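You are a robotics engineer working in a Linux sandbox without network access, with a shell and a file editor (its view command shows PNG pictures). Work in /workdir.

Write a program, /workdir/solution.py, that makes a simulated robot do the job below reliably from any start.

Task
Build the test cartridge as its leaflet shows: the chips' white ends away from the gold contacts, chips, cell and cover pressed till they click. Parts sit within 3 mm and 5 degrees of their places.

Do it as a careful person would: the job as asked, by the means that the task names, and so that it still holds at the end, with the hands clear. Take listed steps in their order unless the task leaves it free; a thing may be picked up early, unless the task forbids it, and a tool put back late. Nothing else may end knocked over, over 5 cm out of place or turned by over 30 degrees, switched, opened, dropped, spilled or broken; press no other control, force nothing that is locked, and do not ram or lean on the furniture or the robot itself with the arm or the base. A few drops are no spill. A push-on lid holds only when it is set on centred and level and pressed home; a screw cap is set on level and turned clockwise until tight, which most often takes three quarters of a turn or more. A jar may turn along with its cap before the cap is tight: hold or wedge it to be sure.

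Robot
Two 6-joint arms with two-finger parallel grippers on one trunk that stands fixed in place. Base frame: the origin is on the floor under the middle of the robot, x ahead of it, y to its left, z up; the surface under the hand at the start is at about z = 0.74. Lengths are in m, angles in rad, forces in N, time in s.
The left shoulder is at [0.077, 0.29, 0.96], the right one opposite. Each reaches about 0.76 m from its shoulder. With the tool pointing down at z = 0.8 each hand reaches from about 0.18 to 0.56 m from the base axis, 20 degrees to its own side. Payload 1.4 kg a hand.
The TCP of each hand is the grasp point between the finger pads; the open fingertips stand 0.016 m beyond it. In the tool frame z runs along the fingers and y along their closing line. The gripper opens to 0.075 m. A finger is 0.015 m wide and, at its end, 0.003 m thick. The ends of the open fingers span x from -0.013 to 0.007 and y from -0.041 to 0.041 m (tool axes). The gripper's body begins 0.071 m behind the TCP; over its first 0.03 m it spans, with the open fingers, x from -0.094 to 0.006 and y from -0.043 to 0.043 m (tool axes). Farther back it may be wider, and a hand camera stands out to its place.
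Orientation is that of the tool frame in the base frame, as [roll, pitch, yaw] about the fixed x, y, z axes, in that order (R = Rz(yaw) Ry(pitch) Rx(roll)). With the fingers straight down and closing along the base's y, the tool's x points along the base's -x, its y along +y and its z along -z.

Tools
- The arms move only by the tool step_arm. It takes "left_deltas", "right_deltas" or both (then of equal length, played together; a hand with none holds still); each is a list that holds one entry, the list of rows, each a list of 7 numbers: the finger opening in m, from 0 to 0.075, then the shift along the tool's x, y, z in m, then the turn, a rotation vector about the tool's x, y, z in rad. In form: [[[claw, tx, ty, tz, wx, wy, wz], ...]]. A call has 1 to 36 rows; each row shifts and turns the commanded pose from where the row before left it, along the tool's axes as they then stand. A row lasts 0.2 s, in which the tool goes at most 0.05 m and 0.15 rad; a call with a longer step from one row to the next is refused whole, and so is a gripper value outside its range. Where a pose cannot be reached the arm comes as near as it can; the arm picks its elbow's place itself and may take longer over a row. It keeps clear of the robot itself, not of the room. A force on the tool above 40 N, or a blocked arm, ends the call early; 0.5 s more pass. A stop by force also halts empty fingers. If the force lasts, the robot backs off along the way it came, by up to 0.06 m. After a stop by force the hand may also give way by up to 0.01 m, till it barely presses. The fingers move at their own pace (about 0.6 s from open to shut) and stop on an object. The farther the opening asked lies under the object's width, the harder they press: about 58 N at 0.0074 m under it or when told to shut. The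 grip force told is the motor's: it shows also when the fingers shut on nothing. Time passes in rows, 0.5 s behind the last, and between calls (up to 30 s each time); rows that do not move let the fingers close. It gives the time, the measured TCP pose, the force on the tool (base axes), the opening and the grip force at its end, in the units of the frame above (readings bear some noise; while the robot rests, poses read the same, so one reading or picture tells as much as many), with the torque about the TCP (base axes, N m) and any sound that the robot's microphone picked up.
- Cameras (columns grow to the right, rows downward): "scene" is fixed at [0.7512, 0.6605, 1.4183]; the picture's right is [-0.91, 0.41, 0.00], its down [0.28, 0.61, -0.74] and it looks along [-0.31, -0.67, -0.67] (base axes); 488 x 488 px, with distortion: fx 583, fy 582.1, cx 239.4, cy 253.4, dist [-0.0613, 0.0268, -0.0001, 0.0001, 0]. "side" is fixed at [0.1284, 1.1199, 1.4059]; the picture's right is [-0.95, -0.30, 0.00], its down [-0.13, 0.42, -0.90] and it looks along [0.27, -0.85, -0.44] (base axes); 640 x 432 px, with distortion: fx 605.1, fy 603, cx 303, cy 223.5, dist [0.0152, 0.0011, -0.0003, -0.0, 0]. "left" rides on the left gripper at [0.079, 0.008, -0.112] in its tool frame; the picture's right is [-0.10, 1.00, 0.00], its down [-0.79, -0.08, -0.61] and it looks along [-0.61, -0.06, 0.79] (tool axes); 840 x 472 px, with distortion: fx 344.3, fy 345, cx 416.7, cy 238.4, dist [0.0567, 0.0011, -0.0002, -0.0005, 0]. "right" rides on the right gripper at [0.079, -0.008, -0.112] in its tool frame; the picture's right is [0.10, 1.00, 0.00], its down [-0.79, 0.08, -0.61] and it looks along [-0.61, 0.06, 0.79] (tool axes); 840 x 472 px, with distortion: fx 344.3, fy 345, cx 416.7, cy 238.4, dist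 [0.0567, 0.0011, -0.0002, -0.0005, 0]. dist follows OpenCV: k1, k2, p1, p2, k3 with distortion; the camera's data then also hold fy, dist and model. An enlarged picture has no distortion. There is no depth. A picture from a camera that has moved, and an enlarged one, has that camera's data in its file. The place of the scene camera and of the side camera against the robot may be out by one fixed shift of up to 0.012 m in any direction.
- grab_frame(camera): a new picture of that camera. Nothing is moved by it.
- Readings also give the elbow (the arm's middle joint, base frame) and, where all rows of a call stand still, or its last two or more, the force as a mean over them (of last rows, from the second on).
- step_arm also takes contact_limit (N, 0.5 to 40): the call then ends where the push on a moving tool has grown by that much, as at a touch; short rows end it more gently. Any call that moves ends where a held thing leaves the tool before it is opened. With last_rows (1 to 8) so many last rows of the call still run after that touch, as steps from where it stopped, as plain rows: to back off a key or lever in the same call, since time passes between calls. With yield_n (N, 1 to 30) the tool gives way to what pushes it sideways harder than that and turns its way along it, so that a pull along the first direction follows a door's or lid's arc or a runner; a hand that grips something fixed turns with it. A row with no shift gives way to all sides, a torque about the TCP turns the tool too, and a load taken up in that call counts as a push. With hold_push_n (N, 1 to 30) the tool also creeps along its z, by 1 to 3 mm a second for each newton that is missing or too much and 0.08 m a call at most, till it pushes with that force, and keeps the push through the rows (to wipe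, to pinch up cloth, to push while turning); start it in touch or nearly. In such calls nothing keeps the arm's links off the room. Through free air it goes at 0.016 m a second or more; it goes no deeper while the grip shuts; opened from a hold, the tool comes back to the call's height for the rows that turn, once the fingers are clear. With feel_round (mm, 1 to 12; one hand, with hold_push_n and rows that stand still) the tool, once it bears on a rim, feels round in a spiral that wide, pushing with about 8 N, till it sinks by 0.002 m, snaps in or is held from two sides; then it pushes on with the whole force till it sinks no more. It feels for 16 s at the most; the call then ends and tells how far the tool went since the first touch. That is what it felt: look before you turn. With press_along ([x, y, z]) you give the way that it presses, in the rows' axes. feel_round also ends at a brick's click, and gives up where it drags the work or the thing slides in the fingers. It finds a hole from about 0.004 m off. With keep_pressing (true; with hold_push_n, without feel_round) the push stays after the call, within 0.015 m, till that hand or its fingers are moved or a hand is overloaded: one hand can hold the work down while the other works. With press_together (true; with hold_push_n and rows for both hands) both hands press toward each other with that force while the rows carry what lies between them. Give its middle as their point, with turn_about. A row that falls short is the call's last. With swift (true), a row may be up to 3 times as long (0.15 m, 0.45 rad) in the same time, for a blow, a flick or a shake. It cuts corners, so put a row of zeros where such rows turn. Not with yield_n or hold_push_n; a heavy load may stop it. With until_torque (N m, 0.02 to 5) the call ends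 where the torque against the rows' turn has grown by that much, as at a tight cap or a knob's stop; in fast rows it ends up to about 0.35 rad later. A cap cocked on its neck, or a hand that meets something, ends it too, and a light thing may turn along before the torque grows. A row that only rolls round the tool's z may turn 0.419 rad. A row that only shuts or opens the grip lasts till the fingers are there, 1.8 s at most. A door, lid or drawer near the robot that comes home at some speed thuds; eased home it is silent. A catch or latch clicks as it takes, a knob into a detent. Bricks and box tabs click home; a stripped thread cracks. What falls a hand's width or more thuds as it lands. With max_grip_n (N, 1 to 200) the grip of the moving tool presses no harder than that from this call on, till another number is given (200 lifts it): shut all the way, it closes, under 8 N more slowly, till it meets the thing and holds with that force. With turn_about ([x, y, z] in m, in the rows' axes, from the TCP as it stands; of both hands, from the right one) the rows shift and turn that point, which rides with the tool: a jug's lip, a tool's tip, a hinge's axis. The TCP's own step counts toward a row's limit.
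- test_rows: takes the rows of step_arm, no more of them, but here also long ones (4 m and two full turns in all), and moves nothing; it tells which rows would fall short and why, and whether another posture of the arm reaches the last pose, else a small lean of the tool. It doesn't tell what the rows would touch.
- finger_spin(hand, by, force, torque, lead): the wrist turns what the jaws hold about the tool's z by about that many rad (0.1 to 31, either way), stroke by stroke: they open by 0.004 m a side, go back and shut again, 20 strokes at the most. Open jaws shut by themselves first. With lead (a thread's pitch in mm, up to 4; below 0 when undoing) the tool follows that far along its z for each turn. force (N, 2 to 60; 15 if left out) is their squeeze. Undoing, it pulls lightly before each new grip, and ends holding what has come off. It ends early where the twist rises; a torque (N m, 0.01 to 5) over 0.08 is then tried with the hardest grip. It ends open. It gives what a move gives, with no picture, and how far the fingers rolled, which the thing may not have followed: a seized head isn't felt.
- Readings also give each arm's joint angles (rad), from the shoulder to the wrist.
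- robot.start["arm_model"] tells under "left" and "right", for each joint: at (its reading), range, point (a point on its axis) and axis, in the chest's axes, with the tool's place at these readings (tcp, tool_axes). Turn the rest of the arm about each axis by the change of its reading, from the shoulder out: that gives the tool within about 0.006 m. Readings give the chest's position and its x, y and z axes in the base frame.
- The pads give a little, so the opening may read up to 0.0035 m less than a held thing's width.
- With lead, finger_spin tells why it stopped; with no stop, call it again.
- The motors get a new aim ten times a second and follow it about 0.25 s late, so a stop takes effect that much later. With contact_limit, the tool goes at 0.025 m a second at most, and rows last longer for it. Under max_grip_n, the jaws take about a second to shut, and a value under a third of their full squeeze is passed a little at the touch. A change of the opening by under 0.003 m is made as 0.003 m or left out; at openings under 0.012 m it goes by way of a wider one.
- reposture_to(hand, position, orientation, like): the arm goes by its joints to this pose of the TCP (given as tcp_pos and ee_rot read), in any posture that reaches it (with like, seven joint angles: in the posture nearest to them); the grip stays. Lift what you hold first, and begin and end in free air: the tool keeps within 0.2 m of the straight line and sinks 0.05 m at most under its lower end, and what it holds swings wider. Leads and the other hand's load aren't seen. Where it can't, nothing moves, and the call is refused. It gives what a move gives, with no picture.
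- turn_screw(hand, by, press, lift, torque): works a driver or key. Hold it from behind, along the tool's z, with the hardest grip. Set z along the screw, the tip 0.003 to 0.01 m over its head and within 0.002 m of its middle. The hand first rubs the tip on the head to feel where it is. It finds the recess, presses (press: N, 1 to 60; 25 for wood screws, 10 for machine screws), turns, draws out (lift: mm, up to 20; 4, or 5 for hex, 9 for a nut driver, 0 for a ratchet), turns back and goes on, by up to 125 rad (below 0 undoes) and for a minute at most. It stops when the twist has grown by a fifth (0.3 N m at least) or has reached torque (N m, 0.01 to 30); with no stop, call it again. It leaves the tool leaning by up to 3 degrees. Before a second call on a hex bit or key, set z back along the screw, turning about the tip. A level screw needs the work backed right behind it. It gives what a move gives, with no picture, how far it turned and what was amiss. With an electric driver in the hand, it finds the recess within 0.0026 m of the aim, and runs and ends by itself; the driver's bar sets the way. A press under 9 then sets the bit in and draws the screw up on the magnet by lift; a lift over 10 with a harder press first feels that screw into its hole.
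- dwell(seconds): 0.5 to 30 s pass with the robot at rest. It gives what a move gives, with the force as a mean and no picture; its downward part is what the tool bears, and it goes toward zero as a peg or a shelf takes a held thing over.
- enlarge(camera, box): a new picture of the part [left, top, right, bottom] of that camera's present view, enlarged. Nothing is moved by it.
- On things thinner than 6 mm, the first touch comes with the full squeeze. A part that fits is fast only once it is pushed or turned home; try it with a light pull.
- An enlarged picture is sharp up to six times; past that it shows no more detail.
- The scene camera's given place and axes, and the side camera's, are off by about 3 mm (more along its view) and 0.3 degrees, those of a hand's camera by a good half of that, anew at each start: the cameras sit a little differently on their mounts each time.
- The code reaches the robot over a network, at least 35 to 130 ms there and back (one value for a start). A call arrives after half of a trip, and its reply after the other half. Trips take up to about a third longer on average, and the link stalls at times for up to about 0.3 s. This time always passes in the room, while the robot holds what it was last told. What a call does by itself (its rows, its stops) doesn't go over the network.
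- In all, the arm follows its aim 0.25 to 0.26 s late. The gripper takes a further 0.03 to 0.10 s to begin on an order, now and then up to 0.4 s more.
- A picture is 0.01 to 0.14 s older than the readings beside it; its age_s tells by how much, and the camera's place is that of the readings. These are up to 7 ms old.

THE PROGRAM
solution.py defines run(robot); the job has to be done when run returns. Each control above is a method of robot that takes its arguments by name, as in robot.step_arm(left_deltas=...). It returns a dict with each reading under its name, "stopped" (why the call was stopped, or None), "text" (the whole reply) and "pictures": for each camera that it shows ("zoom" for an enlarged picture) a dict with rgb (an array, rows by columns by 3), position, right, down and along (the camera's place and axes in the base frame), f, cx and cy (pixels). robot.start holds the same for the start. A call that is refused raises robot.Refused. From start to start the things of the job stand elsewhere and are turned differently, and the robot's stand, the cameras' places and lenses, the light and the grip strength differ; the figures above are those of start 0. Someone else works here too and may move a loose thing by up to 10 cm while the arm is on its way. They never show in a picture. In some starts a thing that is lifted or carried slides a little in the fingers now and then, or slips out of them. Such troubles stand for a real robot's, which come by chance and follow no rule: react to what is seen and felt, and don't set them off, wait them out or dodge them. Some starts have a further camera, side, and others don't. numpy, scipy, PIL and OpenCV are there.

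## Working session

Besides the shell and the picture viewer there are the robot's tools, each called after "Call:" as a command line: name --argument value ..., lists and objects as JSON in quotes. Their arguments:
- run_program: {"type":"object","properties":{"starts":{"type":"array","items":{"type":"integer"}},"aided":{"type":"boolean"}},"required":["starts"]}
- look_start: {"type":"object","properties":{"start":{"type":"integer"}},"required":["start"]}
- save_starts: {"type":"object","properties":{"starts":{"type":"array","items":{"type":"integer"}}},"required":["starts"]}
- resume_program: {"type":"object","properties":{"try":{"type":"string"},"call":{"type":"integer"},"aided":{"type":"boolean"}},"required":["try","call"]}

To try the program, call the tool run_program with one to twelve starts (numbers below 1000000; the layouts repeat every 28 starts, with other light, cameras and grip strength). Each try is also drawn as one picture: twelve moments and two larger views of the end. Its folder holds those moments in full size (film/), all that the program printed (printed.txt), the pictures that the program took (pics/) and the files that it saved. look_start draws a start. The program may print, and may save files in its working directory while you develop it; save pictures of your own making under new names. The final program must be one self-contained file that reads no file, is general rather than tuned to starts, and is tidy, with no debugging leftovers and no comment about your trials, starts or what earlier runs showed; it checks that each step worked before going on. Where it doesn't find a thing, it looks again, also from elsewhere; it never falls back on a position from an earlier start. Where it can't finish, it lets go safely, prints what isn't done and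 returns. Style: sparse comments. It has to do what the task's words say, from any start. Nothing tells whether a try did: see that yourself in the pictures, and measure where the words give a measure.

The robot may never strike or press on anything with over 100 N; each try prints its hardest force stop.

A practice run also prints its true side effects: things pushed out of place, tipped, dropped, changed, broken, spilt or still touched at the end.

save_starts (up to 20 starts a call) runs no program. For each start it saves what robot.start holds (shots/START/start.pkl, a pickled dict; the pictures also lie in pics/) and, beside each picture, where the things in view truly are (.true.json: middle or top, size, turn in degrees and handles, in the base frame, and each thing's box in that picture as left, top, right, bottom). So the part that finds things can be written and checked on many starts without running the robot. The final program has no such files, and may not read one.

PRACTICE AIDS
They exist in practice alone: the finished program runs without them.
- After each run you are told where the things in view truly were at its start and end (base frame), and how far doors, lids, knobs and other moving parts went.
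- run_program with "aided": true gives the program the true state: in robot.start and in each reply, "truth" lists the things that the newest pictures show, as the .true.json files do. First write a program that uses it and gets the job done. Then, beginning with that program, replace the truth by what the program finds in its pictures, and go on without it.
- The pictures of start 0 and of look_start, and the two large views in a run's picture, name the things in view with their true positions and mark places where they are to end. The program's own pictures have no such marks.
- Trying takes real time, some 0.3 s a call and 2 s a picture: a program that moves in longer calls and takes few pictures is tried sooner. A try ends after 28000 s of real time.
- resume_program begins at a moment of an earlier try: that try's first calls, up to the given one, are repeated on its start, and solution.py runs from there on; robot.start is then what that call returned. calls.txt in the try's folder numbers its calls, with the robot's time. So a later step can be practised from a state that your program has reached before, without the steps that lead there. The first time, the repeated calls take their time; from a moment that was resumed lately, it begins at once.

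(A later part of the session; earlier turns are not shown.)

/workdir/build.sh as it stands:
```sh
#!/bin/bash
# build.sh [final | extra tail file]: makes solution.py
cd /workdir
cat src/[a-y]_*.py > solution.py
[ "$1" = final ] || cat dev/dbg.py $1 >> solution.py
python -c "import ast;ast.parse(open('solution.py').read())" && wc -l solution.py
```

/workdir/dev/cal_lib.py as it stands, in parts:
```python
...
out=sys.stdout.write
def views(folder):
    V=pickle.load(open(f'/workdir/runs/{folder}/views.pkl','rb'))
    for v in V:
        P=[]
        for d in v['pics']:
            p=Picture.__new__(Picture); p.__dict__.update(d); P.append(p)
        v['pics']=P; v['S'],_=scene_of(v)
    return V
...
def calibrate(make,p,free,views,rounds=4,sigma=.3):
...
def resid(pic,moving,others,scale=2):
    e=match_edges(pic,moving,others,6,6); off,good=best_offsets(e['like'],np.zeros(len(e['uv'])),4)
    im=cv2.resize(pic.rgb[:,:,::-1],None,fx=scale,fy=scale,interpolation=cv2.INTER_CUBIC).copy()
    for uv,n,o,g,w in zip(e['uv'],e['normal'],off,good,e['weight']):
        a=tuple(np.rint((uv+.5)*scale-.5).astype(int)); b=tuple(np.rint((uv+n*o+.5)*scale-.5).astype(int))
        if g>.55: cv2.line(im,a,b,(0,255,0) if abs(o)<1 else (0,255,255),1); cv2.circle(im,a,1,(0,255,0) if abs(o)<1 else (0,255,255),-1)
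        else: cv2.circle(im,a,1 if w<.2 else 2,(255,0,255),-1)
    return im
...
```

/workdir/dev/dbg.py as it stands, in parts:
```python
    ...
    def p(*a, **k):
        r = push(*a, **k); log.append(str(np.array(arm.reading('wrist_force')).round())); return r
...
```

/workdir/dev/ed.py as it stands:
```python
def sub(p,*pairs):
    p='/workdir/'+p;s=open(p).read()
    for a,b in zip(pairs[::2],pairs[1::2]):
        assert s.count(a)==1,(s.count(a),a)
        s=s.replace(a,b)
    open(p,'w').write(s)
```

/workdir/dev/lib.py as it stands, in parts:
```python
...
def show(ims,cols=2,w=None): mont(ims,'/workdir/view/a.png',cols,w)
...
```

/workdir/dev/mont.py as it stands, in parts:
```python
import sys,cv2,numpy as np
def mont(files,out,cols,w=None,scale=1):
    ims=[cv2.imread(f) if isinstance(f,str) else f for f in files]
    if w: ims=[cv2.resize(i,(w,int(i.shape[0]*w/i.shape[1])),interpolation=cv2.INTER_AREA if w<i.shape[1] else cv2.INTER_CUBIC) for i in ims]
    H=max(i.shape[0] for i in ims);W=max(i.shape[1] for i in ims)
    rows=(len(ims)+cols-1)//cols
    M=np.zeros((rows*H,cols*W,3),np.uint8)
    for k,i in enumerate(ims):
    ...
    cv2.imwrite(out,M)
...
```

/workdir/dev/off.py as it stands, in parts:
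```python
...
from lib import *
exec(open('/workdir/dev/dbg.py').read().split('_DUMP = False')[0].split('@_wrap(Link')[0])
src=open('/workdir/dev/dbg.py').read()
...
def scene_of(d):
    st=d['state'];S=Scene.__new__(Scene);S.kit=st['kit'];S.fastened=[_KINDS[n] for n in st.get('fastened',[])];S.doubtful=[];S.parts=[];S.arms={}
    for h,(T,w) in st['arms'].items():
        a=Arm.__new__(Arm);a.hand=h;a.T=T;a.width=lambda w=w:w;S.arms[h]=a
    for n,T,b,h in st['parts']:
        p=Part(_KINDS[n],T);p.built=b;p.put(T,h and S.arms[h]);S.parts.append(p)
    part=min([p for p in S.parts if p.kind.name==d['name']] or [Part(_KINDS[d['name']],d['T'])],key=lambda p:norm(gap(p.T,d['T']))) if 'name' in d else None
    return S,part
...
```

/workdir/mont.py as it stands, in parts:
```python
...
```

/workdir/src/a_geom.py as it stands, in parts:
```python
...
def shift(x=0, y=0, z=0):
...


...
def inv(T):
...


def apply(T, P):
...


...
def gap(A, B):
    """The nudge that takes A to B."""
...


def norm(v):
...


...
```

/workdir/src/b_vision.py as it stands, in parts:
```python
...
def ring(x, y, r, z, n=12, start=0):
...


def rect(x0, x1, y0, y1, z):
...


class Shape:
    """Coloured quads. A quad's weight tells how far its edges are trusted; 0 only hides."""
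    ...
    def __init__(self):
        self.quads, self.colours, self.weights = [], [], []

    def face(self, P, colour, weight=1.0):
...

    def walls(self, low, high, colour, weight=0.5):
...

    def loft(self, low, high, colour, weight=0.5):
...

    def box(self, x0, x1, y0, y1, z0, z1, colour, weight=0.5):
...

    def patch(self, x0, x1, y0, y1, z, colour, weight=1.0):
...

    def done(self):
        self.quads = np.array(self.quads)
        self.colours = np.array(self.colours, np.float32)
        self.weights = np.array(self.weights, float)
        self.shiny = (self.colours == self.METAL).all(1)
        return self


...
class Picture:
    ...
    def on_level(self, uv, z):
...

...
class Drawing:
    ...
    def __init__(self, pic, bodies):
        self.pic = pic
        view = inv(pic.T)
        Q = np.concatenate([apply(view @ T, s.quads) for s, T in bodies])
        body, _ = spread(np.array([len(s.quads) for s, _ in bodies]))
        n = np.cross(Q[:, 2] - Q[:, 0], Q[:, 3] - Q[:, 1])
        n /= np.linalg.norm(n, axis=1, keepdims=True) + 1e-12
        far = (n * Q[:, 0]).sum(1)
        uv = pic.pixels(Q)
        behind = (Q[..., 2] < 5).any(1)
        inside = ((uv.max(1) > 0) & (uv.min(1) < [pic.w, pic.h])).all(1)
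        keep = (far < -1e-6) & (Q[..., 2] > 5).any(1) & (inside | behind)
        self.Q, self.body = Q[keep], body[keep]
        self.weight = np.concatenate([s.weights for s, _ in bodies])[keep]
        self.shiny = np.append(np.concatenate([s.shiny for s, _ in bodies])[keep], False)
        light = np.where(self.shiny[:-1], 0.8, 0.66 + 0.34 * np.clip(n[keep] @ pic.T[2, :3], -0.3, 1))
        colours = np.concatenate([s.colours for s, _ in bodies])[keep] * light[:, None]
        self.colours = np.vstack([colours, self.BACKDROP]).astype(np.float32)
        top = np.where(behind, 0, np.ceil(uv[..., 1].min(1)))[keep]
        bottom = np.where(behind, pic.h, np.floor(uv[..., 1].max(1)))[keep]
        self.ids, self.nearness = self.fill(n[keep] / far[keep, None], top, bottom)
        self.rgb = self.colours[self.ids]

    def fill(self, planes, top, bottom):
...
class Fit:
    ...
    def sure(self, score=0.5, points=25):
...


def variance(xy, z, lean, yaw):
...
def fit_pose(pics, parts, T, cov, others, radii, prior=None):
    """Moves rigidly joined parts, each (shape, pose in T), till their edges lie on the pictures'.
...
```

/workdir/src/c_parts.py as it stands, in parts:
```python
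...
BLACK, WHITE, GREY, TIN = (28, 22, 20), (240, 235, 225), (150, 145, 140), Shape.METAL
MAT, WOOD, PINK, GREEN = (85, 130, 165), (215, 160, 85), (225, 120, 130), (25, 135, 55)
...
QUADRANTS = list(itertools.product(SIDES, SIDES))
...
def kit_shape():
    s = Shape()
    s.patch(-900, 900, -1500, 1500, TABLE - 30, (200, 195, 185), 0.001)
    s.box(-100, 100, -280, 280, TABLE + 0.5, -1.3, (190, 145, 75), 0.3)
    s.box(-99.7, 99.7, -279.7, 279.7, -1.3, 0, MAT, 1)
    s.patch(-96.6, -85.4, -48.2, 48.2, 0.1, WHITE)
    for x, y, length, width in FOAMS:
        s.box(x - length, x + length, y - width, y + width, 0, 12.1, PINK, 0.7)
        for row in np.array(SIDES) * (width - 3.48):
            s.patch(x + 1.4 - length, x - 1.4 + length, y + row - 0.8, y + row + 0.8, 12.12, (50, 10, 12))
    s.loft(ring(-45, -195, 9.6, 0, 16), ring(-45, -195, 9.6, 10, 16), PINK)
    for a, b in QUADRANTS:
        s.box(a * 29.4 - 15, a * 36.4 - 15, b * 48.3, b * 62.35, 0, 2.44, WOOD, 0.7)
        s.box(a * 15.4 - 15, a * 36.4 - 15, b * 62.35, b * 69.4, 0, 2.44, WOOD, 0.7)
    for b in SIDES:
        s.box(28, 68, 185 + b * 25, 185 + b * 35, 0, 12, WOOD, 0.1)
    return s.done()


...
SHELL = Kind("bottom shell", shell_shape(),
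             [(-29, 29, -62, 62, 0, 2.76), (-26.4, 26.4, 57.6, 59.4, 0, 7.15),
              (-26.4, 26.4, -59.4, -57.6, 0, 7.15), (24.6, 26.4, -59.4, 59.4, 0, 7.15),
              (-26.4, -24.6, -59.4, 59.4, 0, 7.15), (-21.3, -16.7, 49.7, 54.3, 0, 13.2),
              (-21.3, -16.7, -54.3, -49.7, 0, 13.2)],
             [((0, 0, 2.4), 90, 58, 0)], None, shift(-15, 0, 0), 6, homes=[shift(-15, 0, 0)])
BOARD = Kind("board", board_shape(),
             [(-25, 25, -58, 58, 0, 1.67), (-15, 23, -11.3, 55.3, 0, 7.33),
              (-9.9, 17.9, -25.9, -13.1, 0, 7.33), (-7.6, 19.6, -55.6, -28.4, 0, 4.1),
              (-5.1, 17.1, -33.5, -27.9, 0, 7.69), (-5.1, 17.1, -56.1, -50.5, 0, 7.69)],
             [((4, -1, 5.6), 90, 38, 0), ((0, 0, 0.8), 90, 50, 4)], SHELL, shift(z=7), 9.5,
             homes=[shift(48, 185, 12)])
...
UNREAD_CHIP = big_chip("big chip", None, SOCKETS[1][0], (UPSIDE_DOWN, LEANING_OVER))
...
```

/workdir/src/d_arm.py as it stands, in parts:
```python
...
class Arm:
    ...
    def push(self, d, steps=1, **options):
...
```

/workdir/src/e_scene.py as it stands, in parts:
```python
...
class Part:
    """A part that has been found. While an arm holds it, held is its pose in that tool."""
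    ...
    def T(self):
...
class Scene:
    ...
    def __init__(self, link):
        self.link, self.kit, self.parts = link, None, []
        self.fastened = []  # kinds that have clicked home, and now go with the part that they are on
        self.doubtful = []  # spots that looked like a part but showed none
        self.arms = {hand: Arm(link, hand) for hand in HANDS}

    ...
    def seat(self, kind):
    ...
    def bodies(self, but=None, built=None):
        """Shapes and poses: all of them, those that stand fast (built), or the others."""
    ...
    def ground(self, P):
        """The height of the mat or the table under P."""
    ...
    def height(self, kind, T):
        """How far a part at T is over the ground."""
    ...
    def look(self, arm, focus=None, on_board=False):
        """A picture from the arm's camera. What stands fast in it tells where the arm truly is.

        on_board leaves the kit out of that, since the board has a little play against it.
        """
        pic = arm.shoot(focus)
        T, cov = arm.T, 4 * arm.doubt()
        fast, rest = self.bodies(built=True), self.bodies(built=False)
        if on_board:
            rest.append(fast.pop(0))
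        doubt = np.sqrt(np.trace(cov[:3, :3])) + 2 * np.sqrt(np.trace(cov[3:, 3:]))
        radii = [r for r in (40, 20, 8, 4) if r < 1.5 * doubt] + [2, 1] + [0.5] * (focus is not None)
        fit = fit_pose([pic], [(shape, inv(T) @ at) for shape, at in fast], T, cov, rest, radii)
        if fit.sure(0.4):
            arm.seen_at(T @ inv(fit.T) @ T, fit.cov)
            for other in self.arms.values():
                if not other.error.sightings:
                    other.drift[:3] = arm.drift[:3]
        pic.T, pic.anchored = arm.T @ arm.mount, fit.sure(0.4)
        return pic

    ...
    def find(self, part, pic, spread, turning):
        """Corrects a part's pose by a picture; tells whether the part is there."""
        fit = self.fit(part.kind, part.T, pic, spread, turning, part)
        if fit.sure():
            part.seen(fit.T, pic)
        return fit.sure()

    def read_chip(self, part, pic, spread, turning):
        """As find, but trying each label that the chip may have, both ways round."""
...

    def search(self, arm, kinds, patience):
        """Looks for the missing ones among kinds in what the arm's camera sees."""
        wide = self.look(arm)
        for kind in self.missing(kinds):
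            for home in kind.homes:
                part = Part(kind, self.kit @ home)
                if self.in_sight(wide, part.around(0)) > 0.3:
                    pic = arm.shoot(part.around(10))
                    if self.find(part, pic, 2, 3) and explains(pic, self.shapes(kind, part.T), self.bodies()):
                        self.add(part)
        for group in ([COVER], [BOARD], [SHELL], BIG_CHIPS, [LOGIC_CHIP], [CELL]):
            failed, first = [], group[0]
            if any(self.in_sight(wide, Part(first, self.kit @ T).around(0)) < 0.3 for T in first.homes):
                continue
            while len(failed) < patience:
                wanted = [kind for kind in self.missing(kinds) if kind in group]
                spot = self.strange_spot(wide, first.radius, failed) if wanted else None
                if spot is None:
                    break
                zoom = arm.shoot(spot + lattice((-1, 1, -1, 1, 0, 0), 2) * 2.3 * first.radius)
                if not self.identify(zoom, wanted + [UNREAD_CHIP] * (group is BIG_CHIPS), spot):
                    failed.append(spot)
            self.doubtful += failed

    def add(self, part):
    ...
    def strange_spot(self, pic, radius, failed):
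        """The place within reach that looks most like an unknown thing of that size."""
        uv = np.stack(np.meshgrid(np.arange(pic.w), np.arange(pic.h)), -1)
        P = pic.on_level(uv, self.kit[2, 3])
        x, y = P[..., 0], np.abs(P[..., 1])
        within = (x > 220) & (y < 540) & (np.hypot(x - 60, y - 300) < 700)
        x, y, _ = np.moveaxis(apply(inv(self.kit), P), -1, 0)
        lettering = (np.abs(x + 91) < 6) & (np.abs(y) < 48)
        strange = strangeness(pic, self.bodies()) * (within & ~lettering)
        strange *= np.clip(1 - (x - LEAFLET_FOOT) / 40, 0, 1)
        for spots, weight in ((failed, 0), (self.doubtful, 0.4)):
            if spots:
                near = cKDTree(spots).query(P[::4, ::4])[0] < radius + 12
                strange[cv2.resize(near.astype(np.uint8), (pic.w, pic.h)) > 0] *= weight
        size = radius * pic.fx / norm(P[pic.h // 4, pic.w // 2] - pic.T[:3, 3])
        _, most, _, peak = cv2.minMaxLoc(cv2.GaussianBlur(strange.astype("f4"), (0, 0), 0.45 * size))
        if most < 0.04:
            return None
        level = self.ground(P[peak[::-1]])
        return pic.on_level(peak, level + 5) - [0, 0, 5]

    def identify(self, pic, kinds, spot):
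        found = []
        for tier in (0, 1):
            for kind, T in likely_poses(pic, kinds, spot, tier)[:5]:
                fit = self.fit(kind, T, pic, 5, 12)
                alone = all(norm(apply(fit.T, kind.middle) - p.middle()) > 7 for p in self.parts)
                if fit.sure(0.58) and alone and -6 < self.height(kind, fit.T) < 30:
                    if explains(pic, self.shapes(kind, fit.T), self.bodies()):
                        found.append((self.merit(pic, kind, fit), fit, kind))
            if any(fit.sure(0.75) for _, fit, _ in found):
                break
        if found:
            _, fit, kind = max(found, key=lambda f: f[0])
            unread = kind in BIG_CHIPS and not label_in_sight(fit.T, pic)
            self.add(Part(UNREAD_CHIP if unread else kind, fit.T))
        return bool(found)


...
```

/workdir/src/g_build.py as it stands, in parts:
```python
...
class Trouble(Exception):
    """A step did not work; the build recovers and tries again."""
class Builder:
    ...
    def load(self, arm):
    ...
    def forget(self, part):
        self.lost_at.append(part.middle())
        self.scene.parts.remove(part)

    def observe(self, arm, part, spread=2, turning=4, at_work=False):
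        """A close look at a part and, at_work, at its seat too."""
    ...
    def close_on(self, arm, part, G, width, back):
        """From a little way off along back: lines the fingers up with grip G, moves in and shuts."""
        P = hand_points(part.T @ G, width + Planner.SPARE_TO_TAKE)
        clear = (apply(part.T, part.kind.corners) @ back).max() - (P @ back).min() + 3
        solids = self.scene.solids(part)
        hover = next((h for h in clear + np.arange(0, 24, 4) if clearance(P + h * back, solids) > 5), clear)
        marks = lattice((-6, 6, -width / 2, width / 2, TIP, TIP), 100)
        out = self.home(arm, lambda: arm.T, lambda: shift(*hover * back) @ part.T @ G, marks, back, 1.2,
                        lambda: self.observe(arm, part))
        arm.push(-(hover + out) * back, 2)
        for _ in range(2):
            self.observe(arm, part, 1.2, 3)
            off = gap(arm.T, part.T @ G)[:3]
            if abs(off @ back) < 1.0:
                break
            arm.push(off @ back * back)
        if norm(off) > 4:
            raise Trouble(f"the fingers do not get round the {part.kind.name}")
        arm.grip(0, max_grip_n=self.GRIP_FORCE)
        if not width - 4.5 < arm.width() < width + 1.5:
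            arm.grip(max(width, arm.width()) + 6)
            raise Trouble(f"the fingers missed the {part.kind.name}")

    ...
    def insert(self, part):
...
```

```bash
cd /workdir && python - <<'E'
import sys; sys.path.insert(0,'dev')
from ed import sub
sub('src/b_vision.py',
'''    def done(self):
        self.quads = np.array(self.quads)
''','''    def ground(self):
        """The quads so far are drawn behind what sinks a little into them."""
        self.below = len(self.quads)

    def done(self):
        self.quads = np.array(self.quads)
        self.setback = np.where(np.arange(len(self.quads)) < self.below, 1.05, 1)
''',
"self.quads, self.colours, self.weights = [], [], []","self.quads, self.colours, self.weights, self.below = [], [], [], 0",
'''        self.ids, self.nearness = self.fill(''','''        far *= np.concatenate([s.setback for s, _ in bodies])
        self.ids, self.nearness = self.fill(''')
sub('src/c_parts.py',"""    s.patch(-96.6, -85.4, -48.2, 48.2, 0.1, WHITE)
""","""    s.patch(-96.6, -85.4, -48.2, 48.2, 0.1, WHITE)
    s.ground()
""")
sub('src/e_scene.py',
'''        on_board leaves the kit out of that, since the board has a little play against it.
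''','''        on_board lets the board alone settle that, since all else has a little play against it.
''',
'''        fast, rest = self.bodies(built=True), self.bodies(built=False)
        if on_board:
            rest.append(fast.pop(0))
''','''        fast, rest = [(shape, inv(T) @ at) for shape, at in self.bodies(built=True)], self.bodies(built=False)
''',
'''        fit = fit_pose([pic], [(shape, inv(T) @ at) for shape, at in fast], T, cov, rest, radii)
''','''        fit = fit_pose([pic], fast, T, cov, rest, radii[:-2] if on_board else radii)
        if on_board:
            rest += [(shape, fit.T @ at) for shape, at in fast if shape is not BOARD.shape]
            board = [(shape, at) for shape, at in fast if shape is BOARD.shape]
            fit = fit_pose([pic], board, fit.T, cov, rest, (2, 1, 0.5), T)
''',
'''        fit = self.fit(part.kind, part.T, pic, spread, turning, part)
        if fit.sure():
''','''        fit = self.fit(part.kind, part.T, pic, spread, turning, part)
        while spread > 1.1 and not fit.sure(0.7):
            spread, turning = spread / 2, turning / 2
            fit = max(fit, self.fit(part.kind, part.T, pic, spread, turning, part), key=lambda f: f.score * f.sure())
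        if fit.sure():
''',
'''        self.doubtful = []  # spots''','''        self.lost = {}  # where parts that went missing were last seen
        self.doubtful = []  # spots''',
'''            for home in kind.homes:
                part = Part(kind, self.kit @ home)
''','''            for place in self.usual_places(kind):
                part = Part(kind, place)
''',
'''                        self.add(part)
        for group''','''                        self.add(part)
                        break
        for group''',
'''    def search(self, arm, kinds, patience):
''','''    def usual_places(self, kind):
        places = [self.kit @ home for home in kind.homes]
        if kind in self.lost and kind.on and self.part(kind.on):
            places += [self.seat(kind) @ shift(z=kind.proud), self.lost[kind]]
        return places

    def search(self, arm, kinds, patience):
''',
'''        level = self.ground(P[peak[::-1]])
        return''','''        level = self.ground(P[peak[::-1]])
        if (np.abs(apply(inv(self.seat(SHELL)), pic.on_level(peak, level + 15)))[:2] < [29, 62]).all():
            level = level + 10 * any(p.built for p in self.parts if p.kind is BOARD)
        return''',
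'''                if fit.sure(0.58) and alone and -6 < self.height(kind, fit.T) < 30:
''','''                if fit.sure(0.58) and alone and -12 < self.height(kind, fit.T) < 30:
''',
'''            self.add(Part(UNREAD_CHIP if unread else kind, fit.T))
''','''            ray = pic.T[:3, 3] - fit.T[:3, 3]
            sunk = max(0, -self.height(kind, fit.T))
            self.add(Part(UNREAD_CHIP if unread else kind, shift(*sunk * ray / ray[2]) @ fit.T))
''')
sub('src/g_build.py',
'''        self.scene.parts.remove(part)

    def observe''','''        self.scene.lost[part.kind] = part.T
        self.scene.parts.remove(part)

    def observe''',
'''        for _ in range(2):
            self.observe(arm, part, 1.2, 3)
            off = gap(arm.T, part.T @ G)[:3]
            if abs(off @ back) < 1.0:
                break
            arm.push(off @ back * back)
        if norm(off) > 4:
            raise Trouble(f"the fingers do not get round the {part.kind.name}")
''','''        for attempt in range(5):
            self.observe(arm, part, 1.2, 3)
            off = gap(arm.T, part.T @ G)[:3]
            deep = off @ back
            if -0.9 - 0.1 * attempt < deep < 1.2 + 0.5 * attempt and norm(off) < 2.8 + 0.4 * attempt:
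                break
            if norm(off) > 7 - attempt or attempt == 4:
                raise Trouble(f"the fingers do not get round the {part.kind.name}")
            arm.push(0.6 * off + 0.5 * min(deep, 0) * back)
''')
sub('dev/off.py',"S.doubtful=[];","S.doubtful=[];S.lost={};")
E
./build.sh; grep -n "def observe" -A14 src/g_build.py | head -20
```

```text
2069 solution.py
118:    def observe(self, arm, part, spread=2, turning=4, at_work=False):
119-        """A close look at a part and, at_work, at its seat too."""
120-        also = [Part(part.kind, self.scene.seat(part.kind)).around(10)] if at_work else []
121-        for margin, doubt in ((2 + 2 * spread, (spread, turning)), (18, (6, 14))):
122-            focus = np.vstack([part.around(margin), *also])
123-            pic = self.scene.look(arm, focus, part.kind.on is BOARD) if at_work else arm.shoot(focus)
124-            if self.scene.find(part, pic, *doubt):
125-                return pic
126-        if not part.arm and not part.clicked:
127-            self.forget(part)
128-        raise Trouble(f"the {part.kind.name} is not where it was")
129-
130-    def misfit(self, part):
131-        """How far the part's corners are from their places: sideways, and its middle in height."""
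132-        seat = self.scene.seat(part.kind)
--
280:        def observe(spread=2):
281-            if not self.observe(arm, part, spread, 2 * spread, True).anchored:
282-                if kind.on:
283-                    self.scene.part(kind.on).built = False
```

```bash
cd /tmp; cat > c11.py <<'E'
import sys; sys.path.insert(0,'/workdir/dev')
from cal_lib import *
V=views('024_start0')[:]+views('024_start6')[1::2]; p,Bs=pickle.load(open('/tmp/board.pkl','rb')); Bs=Bs[:7]+Bs[7:][1::2]
def make(p):
    g=type('P',(),p); s=Shape()
    s.box(-100, 100, -280, 280, -1.3, g.z0, MAT, 1)
    s.patch(-g.l0, -g.l1, -g.ly, g.ly, g.z0+g.lz, WHITE)
    for a, b in QUADRANTS:
        s.box(a * g.j0 - 15, a * g.j1 - 15, b * g.j2, b * g.j3, g.z0, g.jz, WOOD, 0.7)
        s.box(a * g.j4 - 15, a * g.j1 - 15, b * g.j3, b * g.j5, g.z0, g.jz, WOOD, 0.7)
    n=len(s.quads)
    s.box(-g.a, g.a, -g.b, g.b, g.z0, g.h, GREY)
    rim = [rect(-x, x, -y, y, z) for x, y, z in ((g.r0, g.s0, g.h), (g.r0, g.s0, g.h1), (g.r1, g.s1, g.h2), (g.r2, g.s2, g.h2),(g.r2, g.s2, g.h))]
    for low, high, weight in zip(rim, rim[1:], (0.3, 0.3, 0.5, 0.3)):
        s.walls(low, high, GREY, weight)
    for y in (-52, 52):
        s.walls(ring(-19, y, g.p0, 7), ring(-19, y, g.p0, g.pz0), GREY)
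        s.loft(ring(-19, y, g.p0, g.pz0), ring(-19, y, g.p1, g.pz1), GREY)
    s.quads[n:]=[q+[-15,0,0] for q in s.quads[n:]]
    s.box(-40,10,-58,58,7,8.67,GREEN,.001)
    return s.done()
p=dict(z0=0,l0=96.6,l1=85.4,ly=48.2,lz=.1,j0=29.4,j1=36.4,j2=48.3,j3=62.35,j4=15.4,j5=69.4,jz=2.44,a=29,b=62,h=2.76,r0=26.4,s0=59.4,h1=4.8,r1=25.7,s1=58.75,h2=7.15,r2=24.6,s2=57.6,p0=2.23,p1=1.4,pz0=10.2,pz1=13.2)
vs=[]
for v,B in zip(V,Bs):
    S=v['S']; K=B@inv(S.part(BOARD).T)@S.kit
    ot=[(BOARD.shape,B)]+S.bodies(built=False)
    f=fit_pose(v['pics'][::3],[(make(p),np.eye(4))],K,variance(1,.2,.05,.3),ot,(1.5,.5)); out(f'{gap(K,f.T)} {f.score:.2f}\n')
    vs.append((v['pics'],f.T,ot))
p,vs=calibrate(make,p,[k for k in p if k not in('j3',)],vs,4)
for v,B in zip(vs,Bs): out(f"{gap(v[1]@shift(-15,0,7),B)}\n")
show([resid(vs[k][0][j],[(make(p),vs[k][1])],vs[k][2],1) for k,j in((6,3),(6,7),(2,0),(2,3),(5,0),(5,4))],2,840)
E
rm -f /workdir/view/a.png; time python c11.py
```

```text
[-0.05  0.1   0.3   0.08 -0.04 -0.07] 0.57
[-0.08 -0.11 -0.18 -0.11  0.12 -0.15] 0.63
[-0.01 -0.11 -0.04 -0.04  0.   -0.09] 0.45
[-0.05 -0.16 -0.02 -0.05 -0.   -0.1 ] 0.49
[-0.06 -0.15 -0.19  0.17  0.13  0.08] 0.60
[ 0.04 -0.53  0.24 -0.06  0.09 -0.02] 0.68
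[-0.01  0.33  0.24  0.06  0.09 -0.04] 0.73
[-0.29  0.05 -0.06 -0.09 -0.04  0.  ] 0.60
[-0.29  0.01 -0.   -0.01 -0.05  0.03] 0.51
[-0.14  0.27 -0.27 -0.02  0.03 -0.12] 0.55
round 0 hit 0.484
round 1 hit 0.520
round 2 hit 0.546
round 3 hit 0.557
z0 0.00>0.11(0.11) l0 96.60>96.79(0.07) l1 85.40>85.64(0.06) ly 48.20>48.10(0.06) lz 0.10>0.37(0.08) j0 29.40>29.58(0.01) j1 36.40>36.56(0.01) j2 48.30>48.35(0.01) j4 15.40>15.45(0.01) j5 69.40>69.45(0.01) jz 2.44>2.38(0.11) a 29.00>29.04(0.01) b 62.00>62.01(0.01) h 2.76>2.83(0.11) r0 26.40>26.33(0.01) s0 59.40>59.44(0.02) h1 4.80>4.57(0.13) r1 25.70>25.77(0.01) s1 58.75>58.77(0.02) h2 7.15>7.18(0.12) r2 24.60>24.60(0.30) s2 57.60>57.60(0.30) p0 2.23>2.27(0.01) p1 1.40>1.37(0.01) pz0 10.20>10.24(0.12) pz1 13.20>13.24(0.11)
[ 0.31  0.22  0.16  0.11  0.03 -0.03]
[ 0.23  0.23  0.31  0.16 -0.2   0.08]
[ 0.33  0.18  0.08  0.   -0.05  0.02]
[ 0.33  0.22  0.08  0.03 -0.07  0.05]
[ 0.18  0.17  0.4  -0.33 -0.11 -0.13]
[ 0.28  0.1   0.2  -0.05  0.02 -0.01]
[ 0.27  0.16  0.12  0.06  0.03 -0.01]
[0.16 0.07 0.14 0.13 0.03 0.15]
[0.21 0.08 0.01 0.   0.18 0.11]
[ 0.12 -0.64  0.66 -0.14  0.14  0.24]
real	0m21.871s
user	0m35.908s
sys	0m4.087s
```

View /workdir/view/a.png

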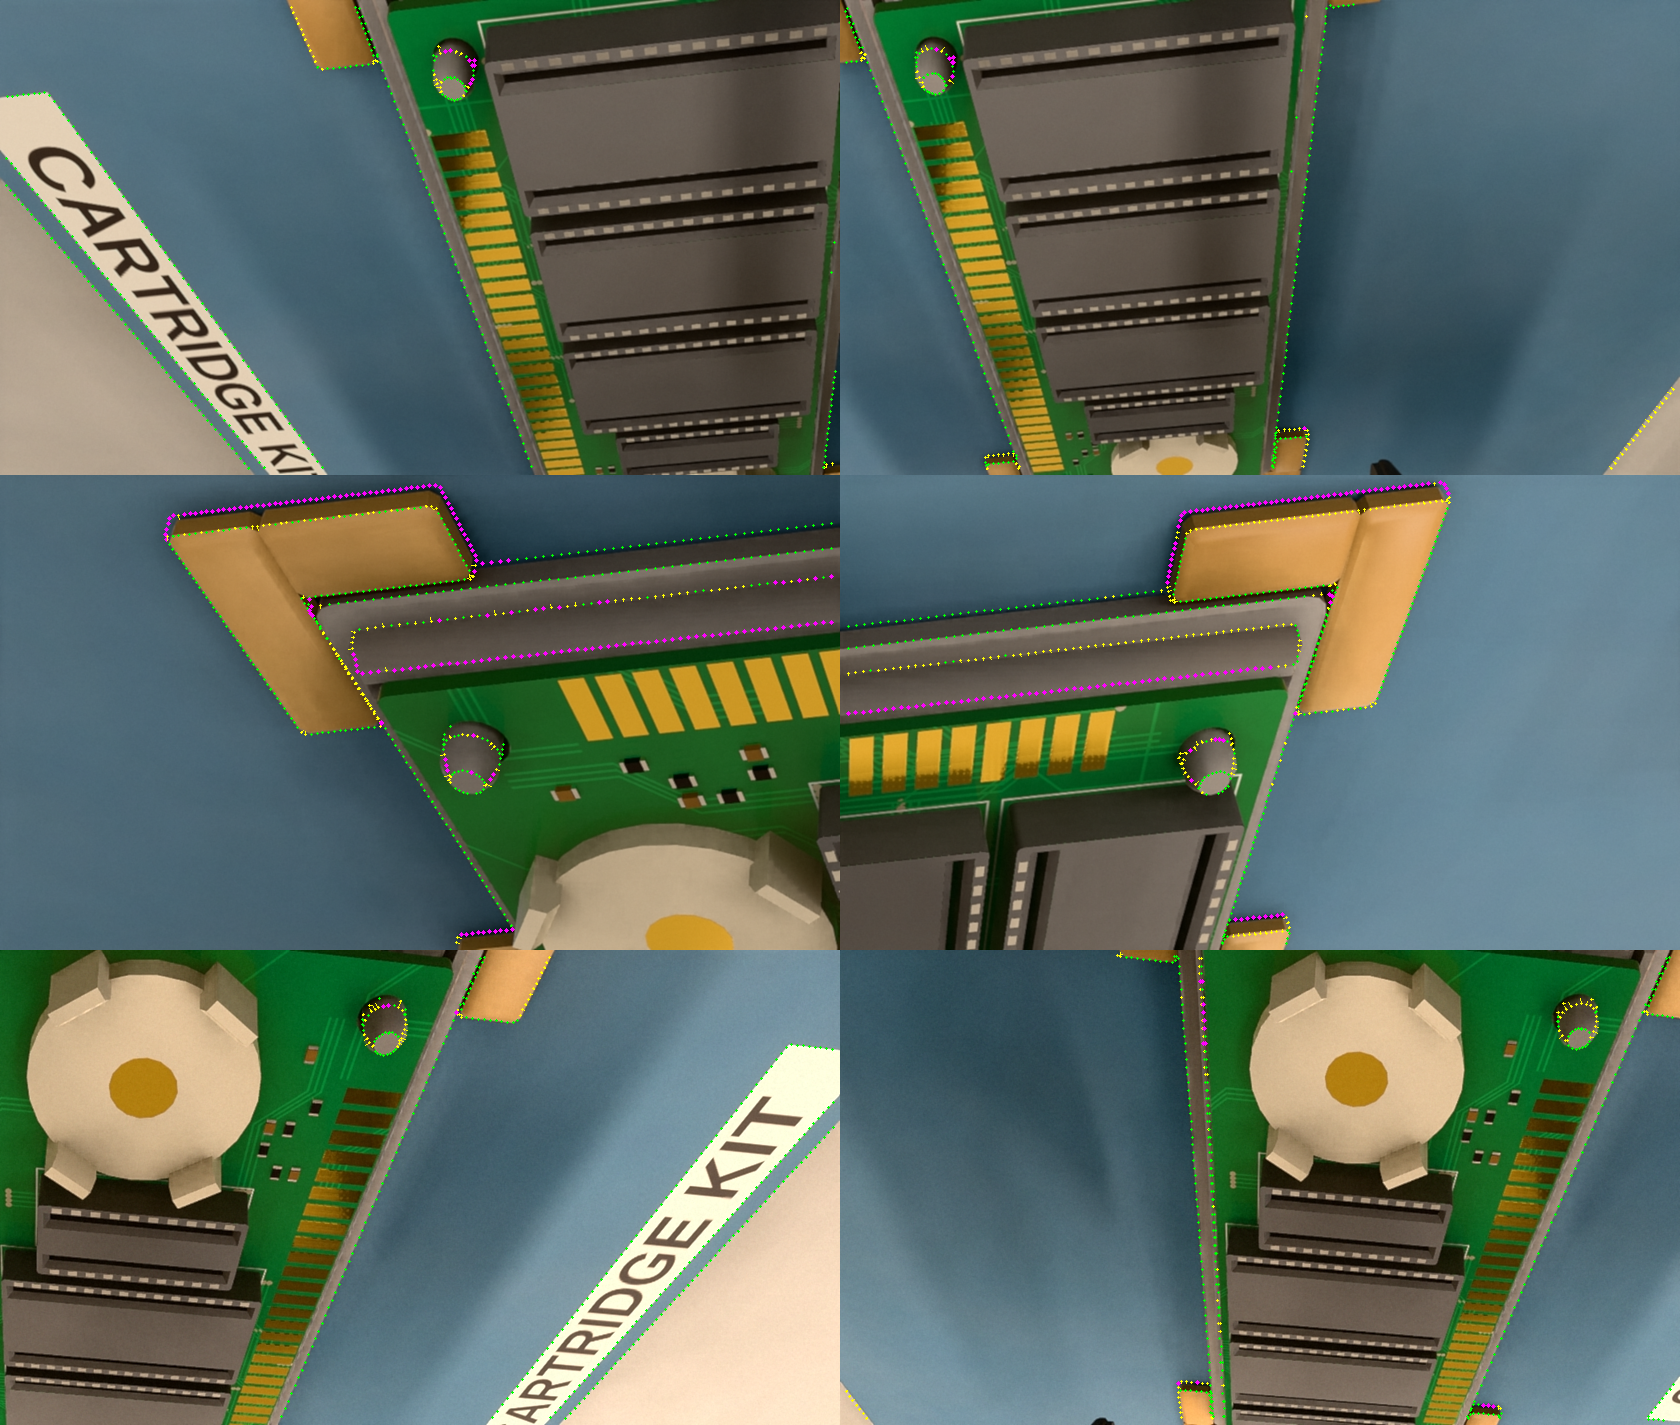

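```bash
cd /workdir && python - <<'E'
import sys; sys.path.insert(0,'dev')
from ed import sub
sub('src/c_parts.py',"""        s.box(a * 29.4 - 15, a * 36.4 - 15, b * 48.3, b * 62.35, 0, 2.44, WOOD, 0.7)
        s.box(a * 15.4 - 15, a * 36.4 - 15, b * 62.35, b * 69.4, 0, 2.44, WOOD, 0.7)
""","""        for x, y0, y1 in ((29.5, 48.35, 62.35), (15.45, 62.35, 69.45)):
            low, high = (rect(a * x - 15, a * 36.5 - 15, b * y0, b * y1, z) for z in (0, 2.35))
            s.walls(low, high, (95, 65, 30), 0.4)
            s.face(high, WOOD, 0.7)
""","s.patch(-96.6, -85.4, -48.2, 48.2, 0.1, WHITE)","s.patch(-96.75, -85.6, -48.1, 48.1, 0.35, WHITE)")
E
./build.sh
```

```text
2071 solution.py
```

Call:
run_program --starts '[1,3,4,5,7,8]'

```text
start 1: the program ran to its end; ended at 350 s after 301 calls; force stops 0; side effects: none; picture: runs/025_start1/film.png
truly, at the start (base frame, m): cartridge board middle [0.573, 0.205, 0.767], turned -90.0 degrees; program chip middle [0.396, -0.086, 0.745], turned -179.0 degrees; picture chip middle [0.415, 0.075, 0.752], turned -104.0 degrees; memory chip middle [0.564, 0.287, 0.756], turned -80.0 degrees; logic chip middle [0.48, -0.105, 0.763], turned -90.0 degrees; coin cell middle [0.48, -0.175, 0.763], turned -90.0 degrees; cartridge cover middle [0.59, -0.192, 0.761], turned -130.0 degrees; cartridge bottom shell middle [0.51, 0.02, 0.757], turned -90.0 degrees; cartridge kit board middle [0.525, 0.02, 0.751], turned -90.0 degrees
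truly, at the end (base frame, m): cartridge board middle [0.51, 0.02, 0.762], turned -90.0 degrees; program chip middle [0.515, 0.065, 0.765], turned -90.0 degrees; picture chip middle [0.515, 0.042, 0.766], turned -90.0 degrees; memory chip middle [0.515, 0.019, 0.765], turned -90.0 degrees; logic chip middle [0.515, 0.0, 0.765], turned -90.0 degrees; coin cell middle [0.516, -0.022, 0.765], turned -91.0 degrees; cartridge cover middle [0.51, 0.02, 0.764], turned -90.0 degrees
[301] The cartridge is built.

start 3: the program ran to its end; ended at 447 s after 362 calls; force stops 0; side effects: none; picture: runs/025_start3/film.png
truly, at the start (base frame, m): cartridge board middle [0.573, 0.255, 0.767], turned -90.0 degrees; program chip middle [0.435, 0.209, 0.756], turned -86.0 degrees; picture chip middle [0.397, 0.015, 0.745], turned 151.0 degrees; memory chip middle [0.527, 0.374, 0.745], turned -35.0 degrees; logic chip middle [0.48, -0.055, 0.763], turned -90.0 degrees; coin cell middle [0.48, -0.125, 0.763], turned -90.0 degrees; cartridge cover middle [0.598, 0.055, 0.761], turned -96.0 degrees
truly, at the end (base frame, m): cartridge board middle [0.51, 0.071, 0.762], turned -90.0 degrees; program chip middle [0.514, 0.116, 0.765], turned -90.0 degrees; picture chip middle [0.514, 0.093, 0.765], turned -90.0 degrees; memory chip middle [0.514, 0.07, 0.766], turned -90.0 degrees; logic chip middle [0.514, 0.051, 0.765], turned -90.0 degrees; coin cell middle [0.516, 0.029, 0.765], turned -90.0 degrees; cartridge cover middle [0.598, 0.055, 0.761], turned -96.0 degrees
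[269] Trouble: the coin cell is not where it was
[324] Trouble: there is no way to take the cover
[330] Trouble: there is no way to take the cover
[336] Trouble: there is no way to take the cover
[342] Trouble: there is no way to take the cover
[348] Trouble: there is no way to take the cover
[354] Trouble: there is no way to take the cover
[360] Trouble: there is no way to take the cover
[360] Giving up: there is no way to take the cover
[362] Not fitted: cover

start 4: the program ran to its end; ended at 348 s after 298 calls; force stops 0; side effects: none; picture: runs/025_start4/film.png
truly, at the start (base frame, m): cartridge board middle [0.573, 0.205, 0.767], turned -90.0 degrees; program chip middle [0.568, 0.289, 0.756], turned 103.0 degrees; picture chip middle [0.436, 0.122, 0.756], turned -99.0 degrees; memory chip middle [0.435, 0.204, 0.756], turned -121.0 degrees; logic chip middle [0.48, -0.105, 0.763], turned -90.0 degrees; coin cell middle [0.48, -0.175, 0.763], turned -90.0 degrees; cartridge cover middle [0.601, -0.135, 0.761], turned 76.0 degrees
truly, at the end (base frame, m): cartridge board middle [0.509, 0.019, 0.762], turned -90.0 degrees; program chip middle [0.513, 0.064, 0.766], turned -90.0 degrees; picture chip middle [0.514, 0.042, 0.766], turned -90.0 degrees; memory chip middle [0.514, 0.018, 0.765], turned -90.0 degrees; logic chip middle [0.514, 0.0, 0.765], turned -90.0 degrees; coin cell middle [0.516, -0.023, 0.765], turned -90.0 degrees; cartridge cover middle [0.51, 0.02, 0.764], turned -90.0 degrees
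[298] The cartridge is built.

start 5: the program ran to its end; ended at 294 s after 260 calls; force stops 0; side effects: none; picture: runs/025_start5/film.png
truly, at the start (base frame, m): cartridge board middle [0.523, 0.205, 0.767], turned -90.0 degrees; program chip middle [0.466, 0.327, 0.745], turned -58.0 degrees; picture chip middle [0.378, 0.184, 0.756], turned 146.0 degrees; memory chip middle [0.388, 0.255, 0.756], turned 18.0 degrees; logic chip middle [0.43, -0.105, 0.763], turned -90.0 degrees; coin cell middle [0.43, -0.175, 0.763], turned -90.0 degrees; cartridge cover middle [0.523, -0.165, 0.761], turned -90.0 degrees
truly, at the end (base frame, m): cartridge board middle [0.46, 0.02, 0.762], turned -90.0 degrees; program chip middle [0.464, 0.065, 0.765], turned -90.0 degrees; picture chip middle [0.464, 0.042, 0.765], turned -90.0 degrees; memory chip middle [0.464, 0.019, 0.765], turned -90.0 degrees; logic chip middle [0.464, 0.001, 0.765], turned -90.0 degrees; coin cell middle [0.466, -0.022, 0.765], turned -90.0 degrees; cartridge cover middle [0.46, 0.02, 0.764], turned -90.0 degrees
[260] The cartridge is built.

start 7: the program ran to its end; ended at 361 s after 322 calls; force stops 0; side effects: none; picture: runs/025_start7/film.png
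truly, at the start (base frame, m): cartridge board middle [0.573, 0.255, 0.767], turned -90.0 degrees; program chip middle [0.402, 0.075, 0.745], turned -158.0 degrees; picture chip middle [0.48, 0.195, 0.763], turned -90.0 degrees; memory chip middle [0.507, 0.366, 0.75], turned -179.0 degrees; logic chip middle [0.48, -0.055, 0.763], turned -90.0 degrees; coin cell middle [0.48, -0.125, 0.763], turned -90.0 degrees; cartridge cover middle [0.566, -0.15, 0.761], turned 55.0 degrees
truly, at the end (base frame, m): cartridge board middle [0.51, 0.069, 0.762], turned -90.0 degrees; program chip middle [0.514, 0.114, 0.765], turned -90.0 degrees; picture chip middle [0.514, 0.091, 0.765], turned -90.0 degrees; memory chip middle [0.514, 0.068, 0.766], turned -90.0 degrees; logic chip middle [0.514, 0.05, 0.766], turned -90.0 degrees; coin cell middle [0.516, 0.027, 0.765], turned -90.0 degrees; cartridge cover middle [0.51, 0.07, 0.764], turned -90.0 degrees; cartridge bottom shell middle [0.51, 0.07, 0.757], turned -90.0 degrees
[274] Trouble: stopped in row 30 (right hand): the held thing left the tool; the commanded pose is now the measured one
[322] The cartridge is built.

start 8: the program ran to its end; ended at 371 s after 322 calls; force stops 0; side effects: none; picture: runs/025_start8/film.png
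truly, at the start (base frame, m): cartridge board middle [0.573, 0.205, 0.767], turned -90.0 degrees; program chip middle [0.404, 0.191, 0.745], turned 84.0 degrees; picture chip middle [0.434, 0.265, 0.756], turned 46.0 degrees; memory chip middle [0.4, -0.066, 0.745], turned 28.0 degrees; logic chip middle [0.48, -0.105, 0.763], turned -90.0 degrees; coin cell middle [0.48, -0.175, 0.763], turned -90.0 degrees; cartridge cover middle [0.585, -0.126, 0.761], turned -29.0 degrees; cartridge bottom shell middle [0.51, 0.02, 0.757], turned -90.0 degrees; cartridge kit board middle [0.525, 0.02, 0.751], turned -90.0 degrees
truly, at the end (base frame, m): cartridge board middle [0.511, 0.02, 0.762], turned -90.0 degrees; program chip middle [0.515, 0.065, 0.765], turned -90.0 degrees; picture chip middle [0.515, 0.042, 0.765], turned -90.0 degrees; memory chip middle [0.515, 0.019, 0.765], turned -90.0 degrees; logic chip middle [0.515, 0.0, 0.765], turned -90.0 degrees; coin cell middle [0.517, -0.022, 0.765], turned -90.0 degrees; cartridge cover middle [0.511, 0.02, 0.764], turned -90.0 degrees
[322] The cartridge is built.
```

```bash
cd /workdir; awk '{n=substr($0,2,3)+0} n>=262 && n<=280 || n>=318 && n<=331' runs/025_start3/log.txt | cut -c1-200; echo; awk '{n=substr($0,2,3)+0} n>=255 && n<=300' runs/025_start7/log.txt | cut -c1-200; grep -h "real [0-9]" runs/025*/log.txt; grep -c "PRESS" runs/025*/log.txt;  rm -f view/a.png; python mont.py view/a.png 3 560 runs/025_start3/o26[89]_*.jpg runs/025_start3/o32[0-9]_*.jpg runs/025_start7/o27[5-9]_*.jpg
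```

```text
[262] misfit [0.4 0.1 0.3] [ 0.   0.2  0.1  0.2 -0.2  0.6]
[262] PICK coin cell [ 496.6 -116.8  762. ] yaw 0 tilt 1 t=297 real=558
[266]   find coin cell True [-0.6 -0.4  0.5  0.3  0.8 -0.1] 0.50 117
[266]   close right w 24.6 [ 496.  -117.1  779.6] yaw -6 tilt 180
[268]   find coin cell False [ 0.9 -1.4 -0.7  0.2 -0.8 -1.6] 0.49 145
[269]   find coin cell False [ 0.2 -1.3  0.7  0.2 -0.8 -0.6] 0.38 84
[269]   home 0   look 0.81
[269]   gripped 34.8 [-0.8  0.9  8.6  0.2 -0.1  0.4]
[269] Trouble: the coin cell is not where it was
[269] RECOVER t=310 real=572
[272] search right [ 449.7 -115.5  904. ] yaw 0 tilt 175
[274] FOUND coin cell [ 497.  -117.1  760.9] yaw 0 tilt 0
[274] PICK coin cell [ 497.  -117.1  760.9] yaw 0 tilt 0 t=321 real=582
[277]   close right w 24.6 [ 495.5 -117.2  779.6] yaw -0 tilt 176
[320]   *** heard: snap
[321]   bear True [ 2. -3.  3.] [ 5. -2. 10.] [-1.  0. 13.] grip 43 [531.6  38.1 780.5] yaw -90 tilt 161
[324] misfit [0.3 0.4 0.4] [ 0.   0.2  0.4 -0.4 -0.  -0.4]
[324] PICK cover [614.4  62.9 751.5] yaw -5 tilt 0 t=372 real=658
[324] Trouble: there is no way to take the cover
[324] RECOVER t=372 real=659
[327] search left [515.6  62.4 879. ] yaw 0 tilt 155
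[329] find cover False [-2.2 -1.6 -1.1  0.9 -0.7 -0.1] 0.14 74
[330] FOUND cover [614.9  62.  750.8] yaw -6 tilt 0
[330] PICK cover [614.9  62.  750.8] yaw -6 tilt 0 t=383 real=671
[330] Trouble: there is no way to take the cover
[330] RECOVER t=383 real=672

[255]   *** heard: snap
[256]   bear True [-1. -2.  4.] [ 5.  2. 10.] [-7. -3. 11.] [ 1.  2. 13.] grip 44 [509.6  28.2 781.1] yaw 90 tilt 150
[259] misfit [0.7 0.6 0.4] [ 0.  -0.6  0.6  0.4  0.   0.5]
[259] PICK cover [ 561.4 -147.   751.6] yaw 145 tilt 1 t=282 real=543
[262]   close right w 58 [ 558.8 -148.2  775.9] yaw 55 tilt 160
[268]   home 3 [-0.6  3.3  2.3] [-1.1 -1.5 -0.5] [ 1.1 -1.  -1.3 -0.   0.3  0.1] look 0.86
[271]   gripped 57.6 [ 1.5 -0.4  0.3  0.4  0.4  0. ]
[273] LAY_DOWN cover [ 559.7 -147.8  764.1] yaw 145 tilt 0 t=294 real=561
[274]   STOP stopped in row 30 (right hand): the held thing left the tool; the commanded pose is now th
[274] Trouble: stopped in row 30 (right hand): the held thing left the tool; the commanded pose is now the measured one
[274] RECOVER t=302 real=569
[275]   SET_ASIDE cover [ 336.9 -138.4  781.3] yaw 30 tilt 0 t=303 real=569
[276]     STOP stopped in row 13 (right hand): the force on the tool changed by as much as was asked; the
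[279] search right [ 292.1 -138.9  902.8] yaw -0 tilt 175
[281] find cover False [-1.  -0.5 -1.2  0.  -1.   0.5] 0.13 97
[282] find cover True [  2.9  -3.3 -12.9   0.3  -0.4   0.2] 0.80 418
[282] FOUND cover [ 340.9 -141.1  739.3] yaw 30 tilt 0
[282] PICK cover [ 340.9 -141.1  739.3] yaw 30 tilt 0 t=311 real=581
[286]   close left w 58 [ 339.5 -140.4  764.5] yaw -60 tilt 160
[292]   home 3 [1.1 0.9 0.2] [ 2.1 -0.2  1.1] [-0.1  0.2 -0.6 -0.2 -0.   0. ] look 0.97
[295]   gripped 57.6 [ 0.3 -0.1  0.2 -0.2  0.   0.1]
[297] INSERT cover [ 338.2 -143.3  755. ] yaw 30 tilt 0 t=331 real=605
[301] real 641 {'step_arm': 388, 'enlarge': 165, 'grab_frame': 40} cpu 49
[362] real 738 {'step_arm': 445, 'enlarge': 185, 'grab_frame': 49} cpu 60
[298] real 605 {'step_arm': 365, 'enlarge': 161, 'grab_frame': 33} cpu 47
[260] real 549 {'step_arm': 332, 'enlarge': 145, 'grab_frame': 36} cpu 36
[322] real 652 {'step_arm': 390, 'enlarge': 174, 'grab_frame': 41} cpu 47
[322] real 668 {'step_arm': 430, 'enlarge': 154, 'grab_frame': 42} cpu 43
runs/025_start1/log.txt:0
runs/025_start3/log.txt:0
runs/025_start4/log.txt:1
runs/025_start5/log.txt:0
runs/025_start7/log.txt:0
runs/025_start8/log.txt:2[ WARN:0@0.022] global loadsave.cpp:275 findDecoder imread_('runs/025_start7/o27[5-9]_*.jpg'): can't open/read file: check file path/integrity
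Traceback (most recent call last):
  File "/workdir/mont.py", line 12, in <module>
    mont(sys.argv[4:],sys.argv[1],int(sys.argv[2]),int(sys.argv[3]) or None)
    ~~~~^^^^^^^^^^^^^^^^^^^^^^^^^^^^^^^^^^^^^^^^^^^^^^^^^^^^^^^^^^^^^^^^^^^^
  File "/workdir/mont.py", line 4, in mont
    if w: ims=[cv2.resize(i,(w,int(i.shape[0]*w/i.shape[1])),interpolation=cv2.INTER_AREA if w<i.shape[1] else cv2.INTER_CUBIC) for i in ims]
                                   ^^^^^^^
AttributeError: 'NoneType' object has no attribute 'shape'
```

View /workdir/view/a.png

```text
The path /workdir/view/a.png does not exist. Please provide a valid path.
```

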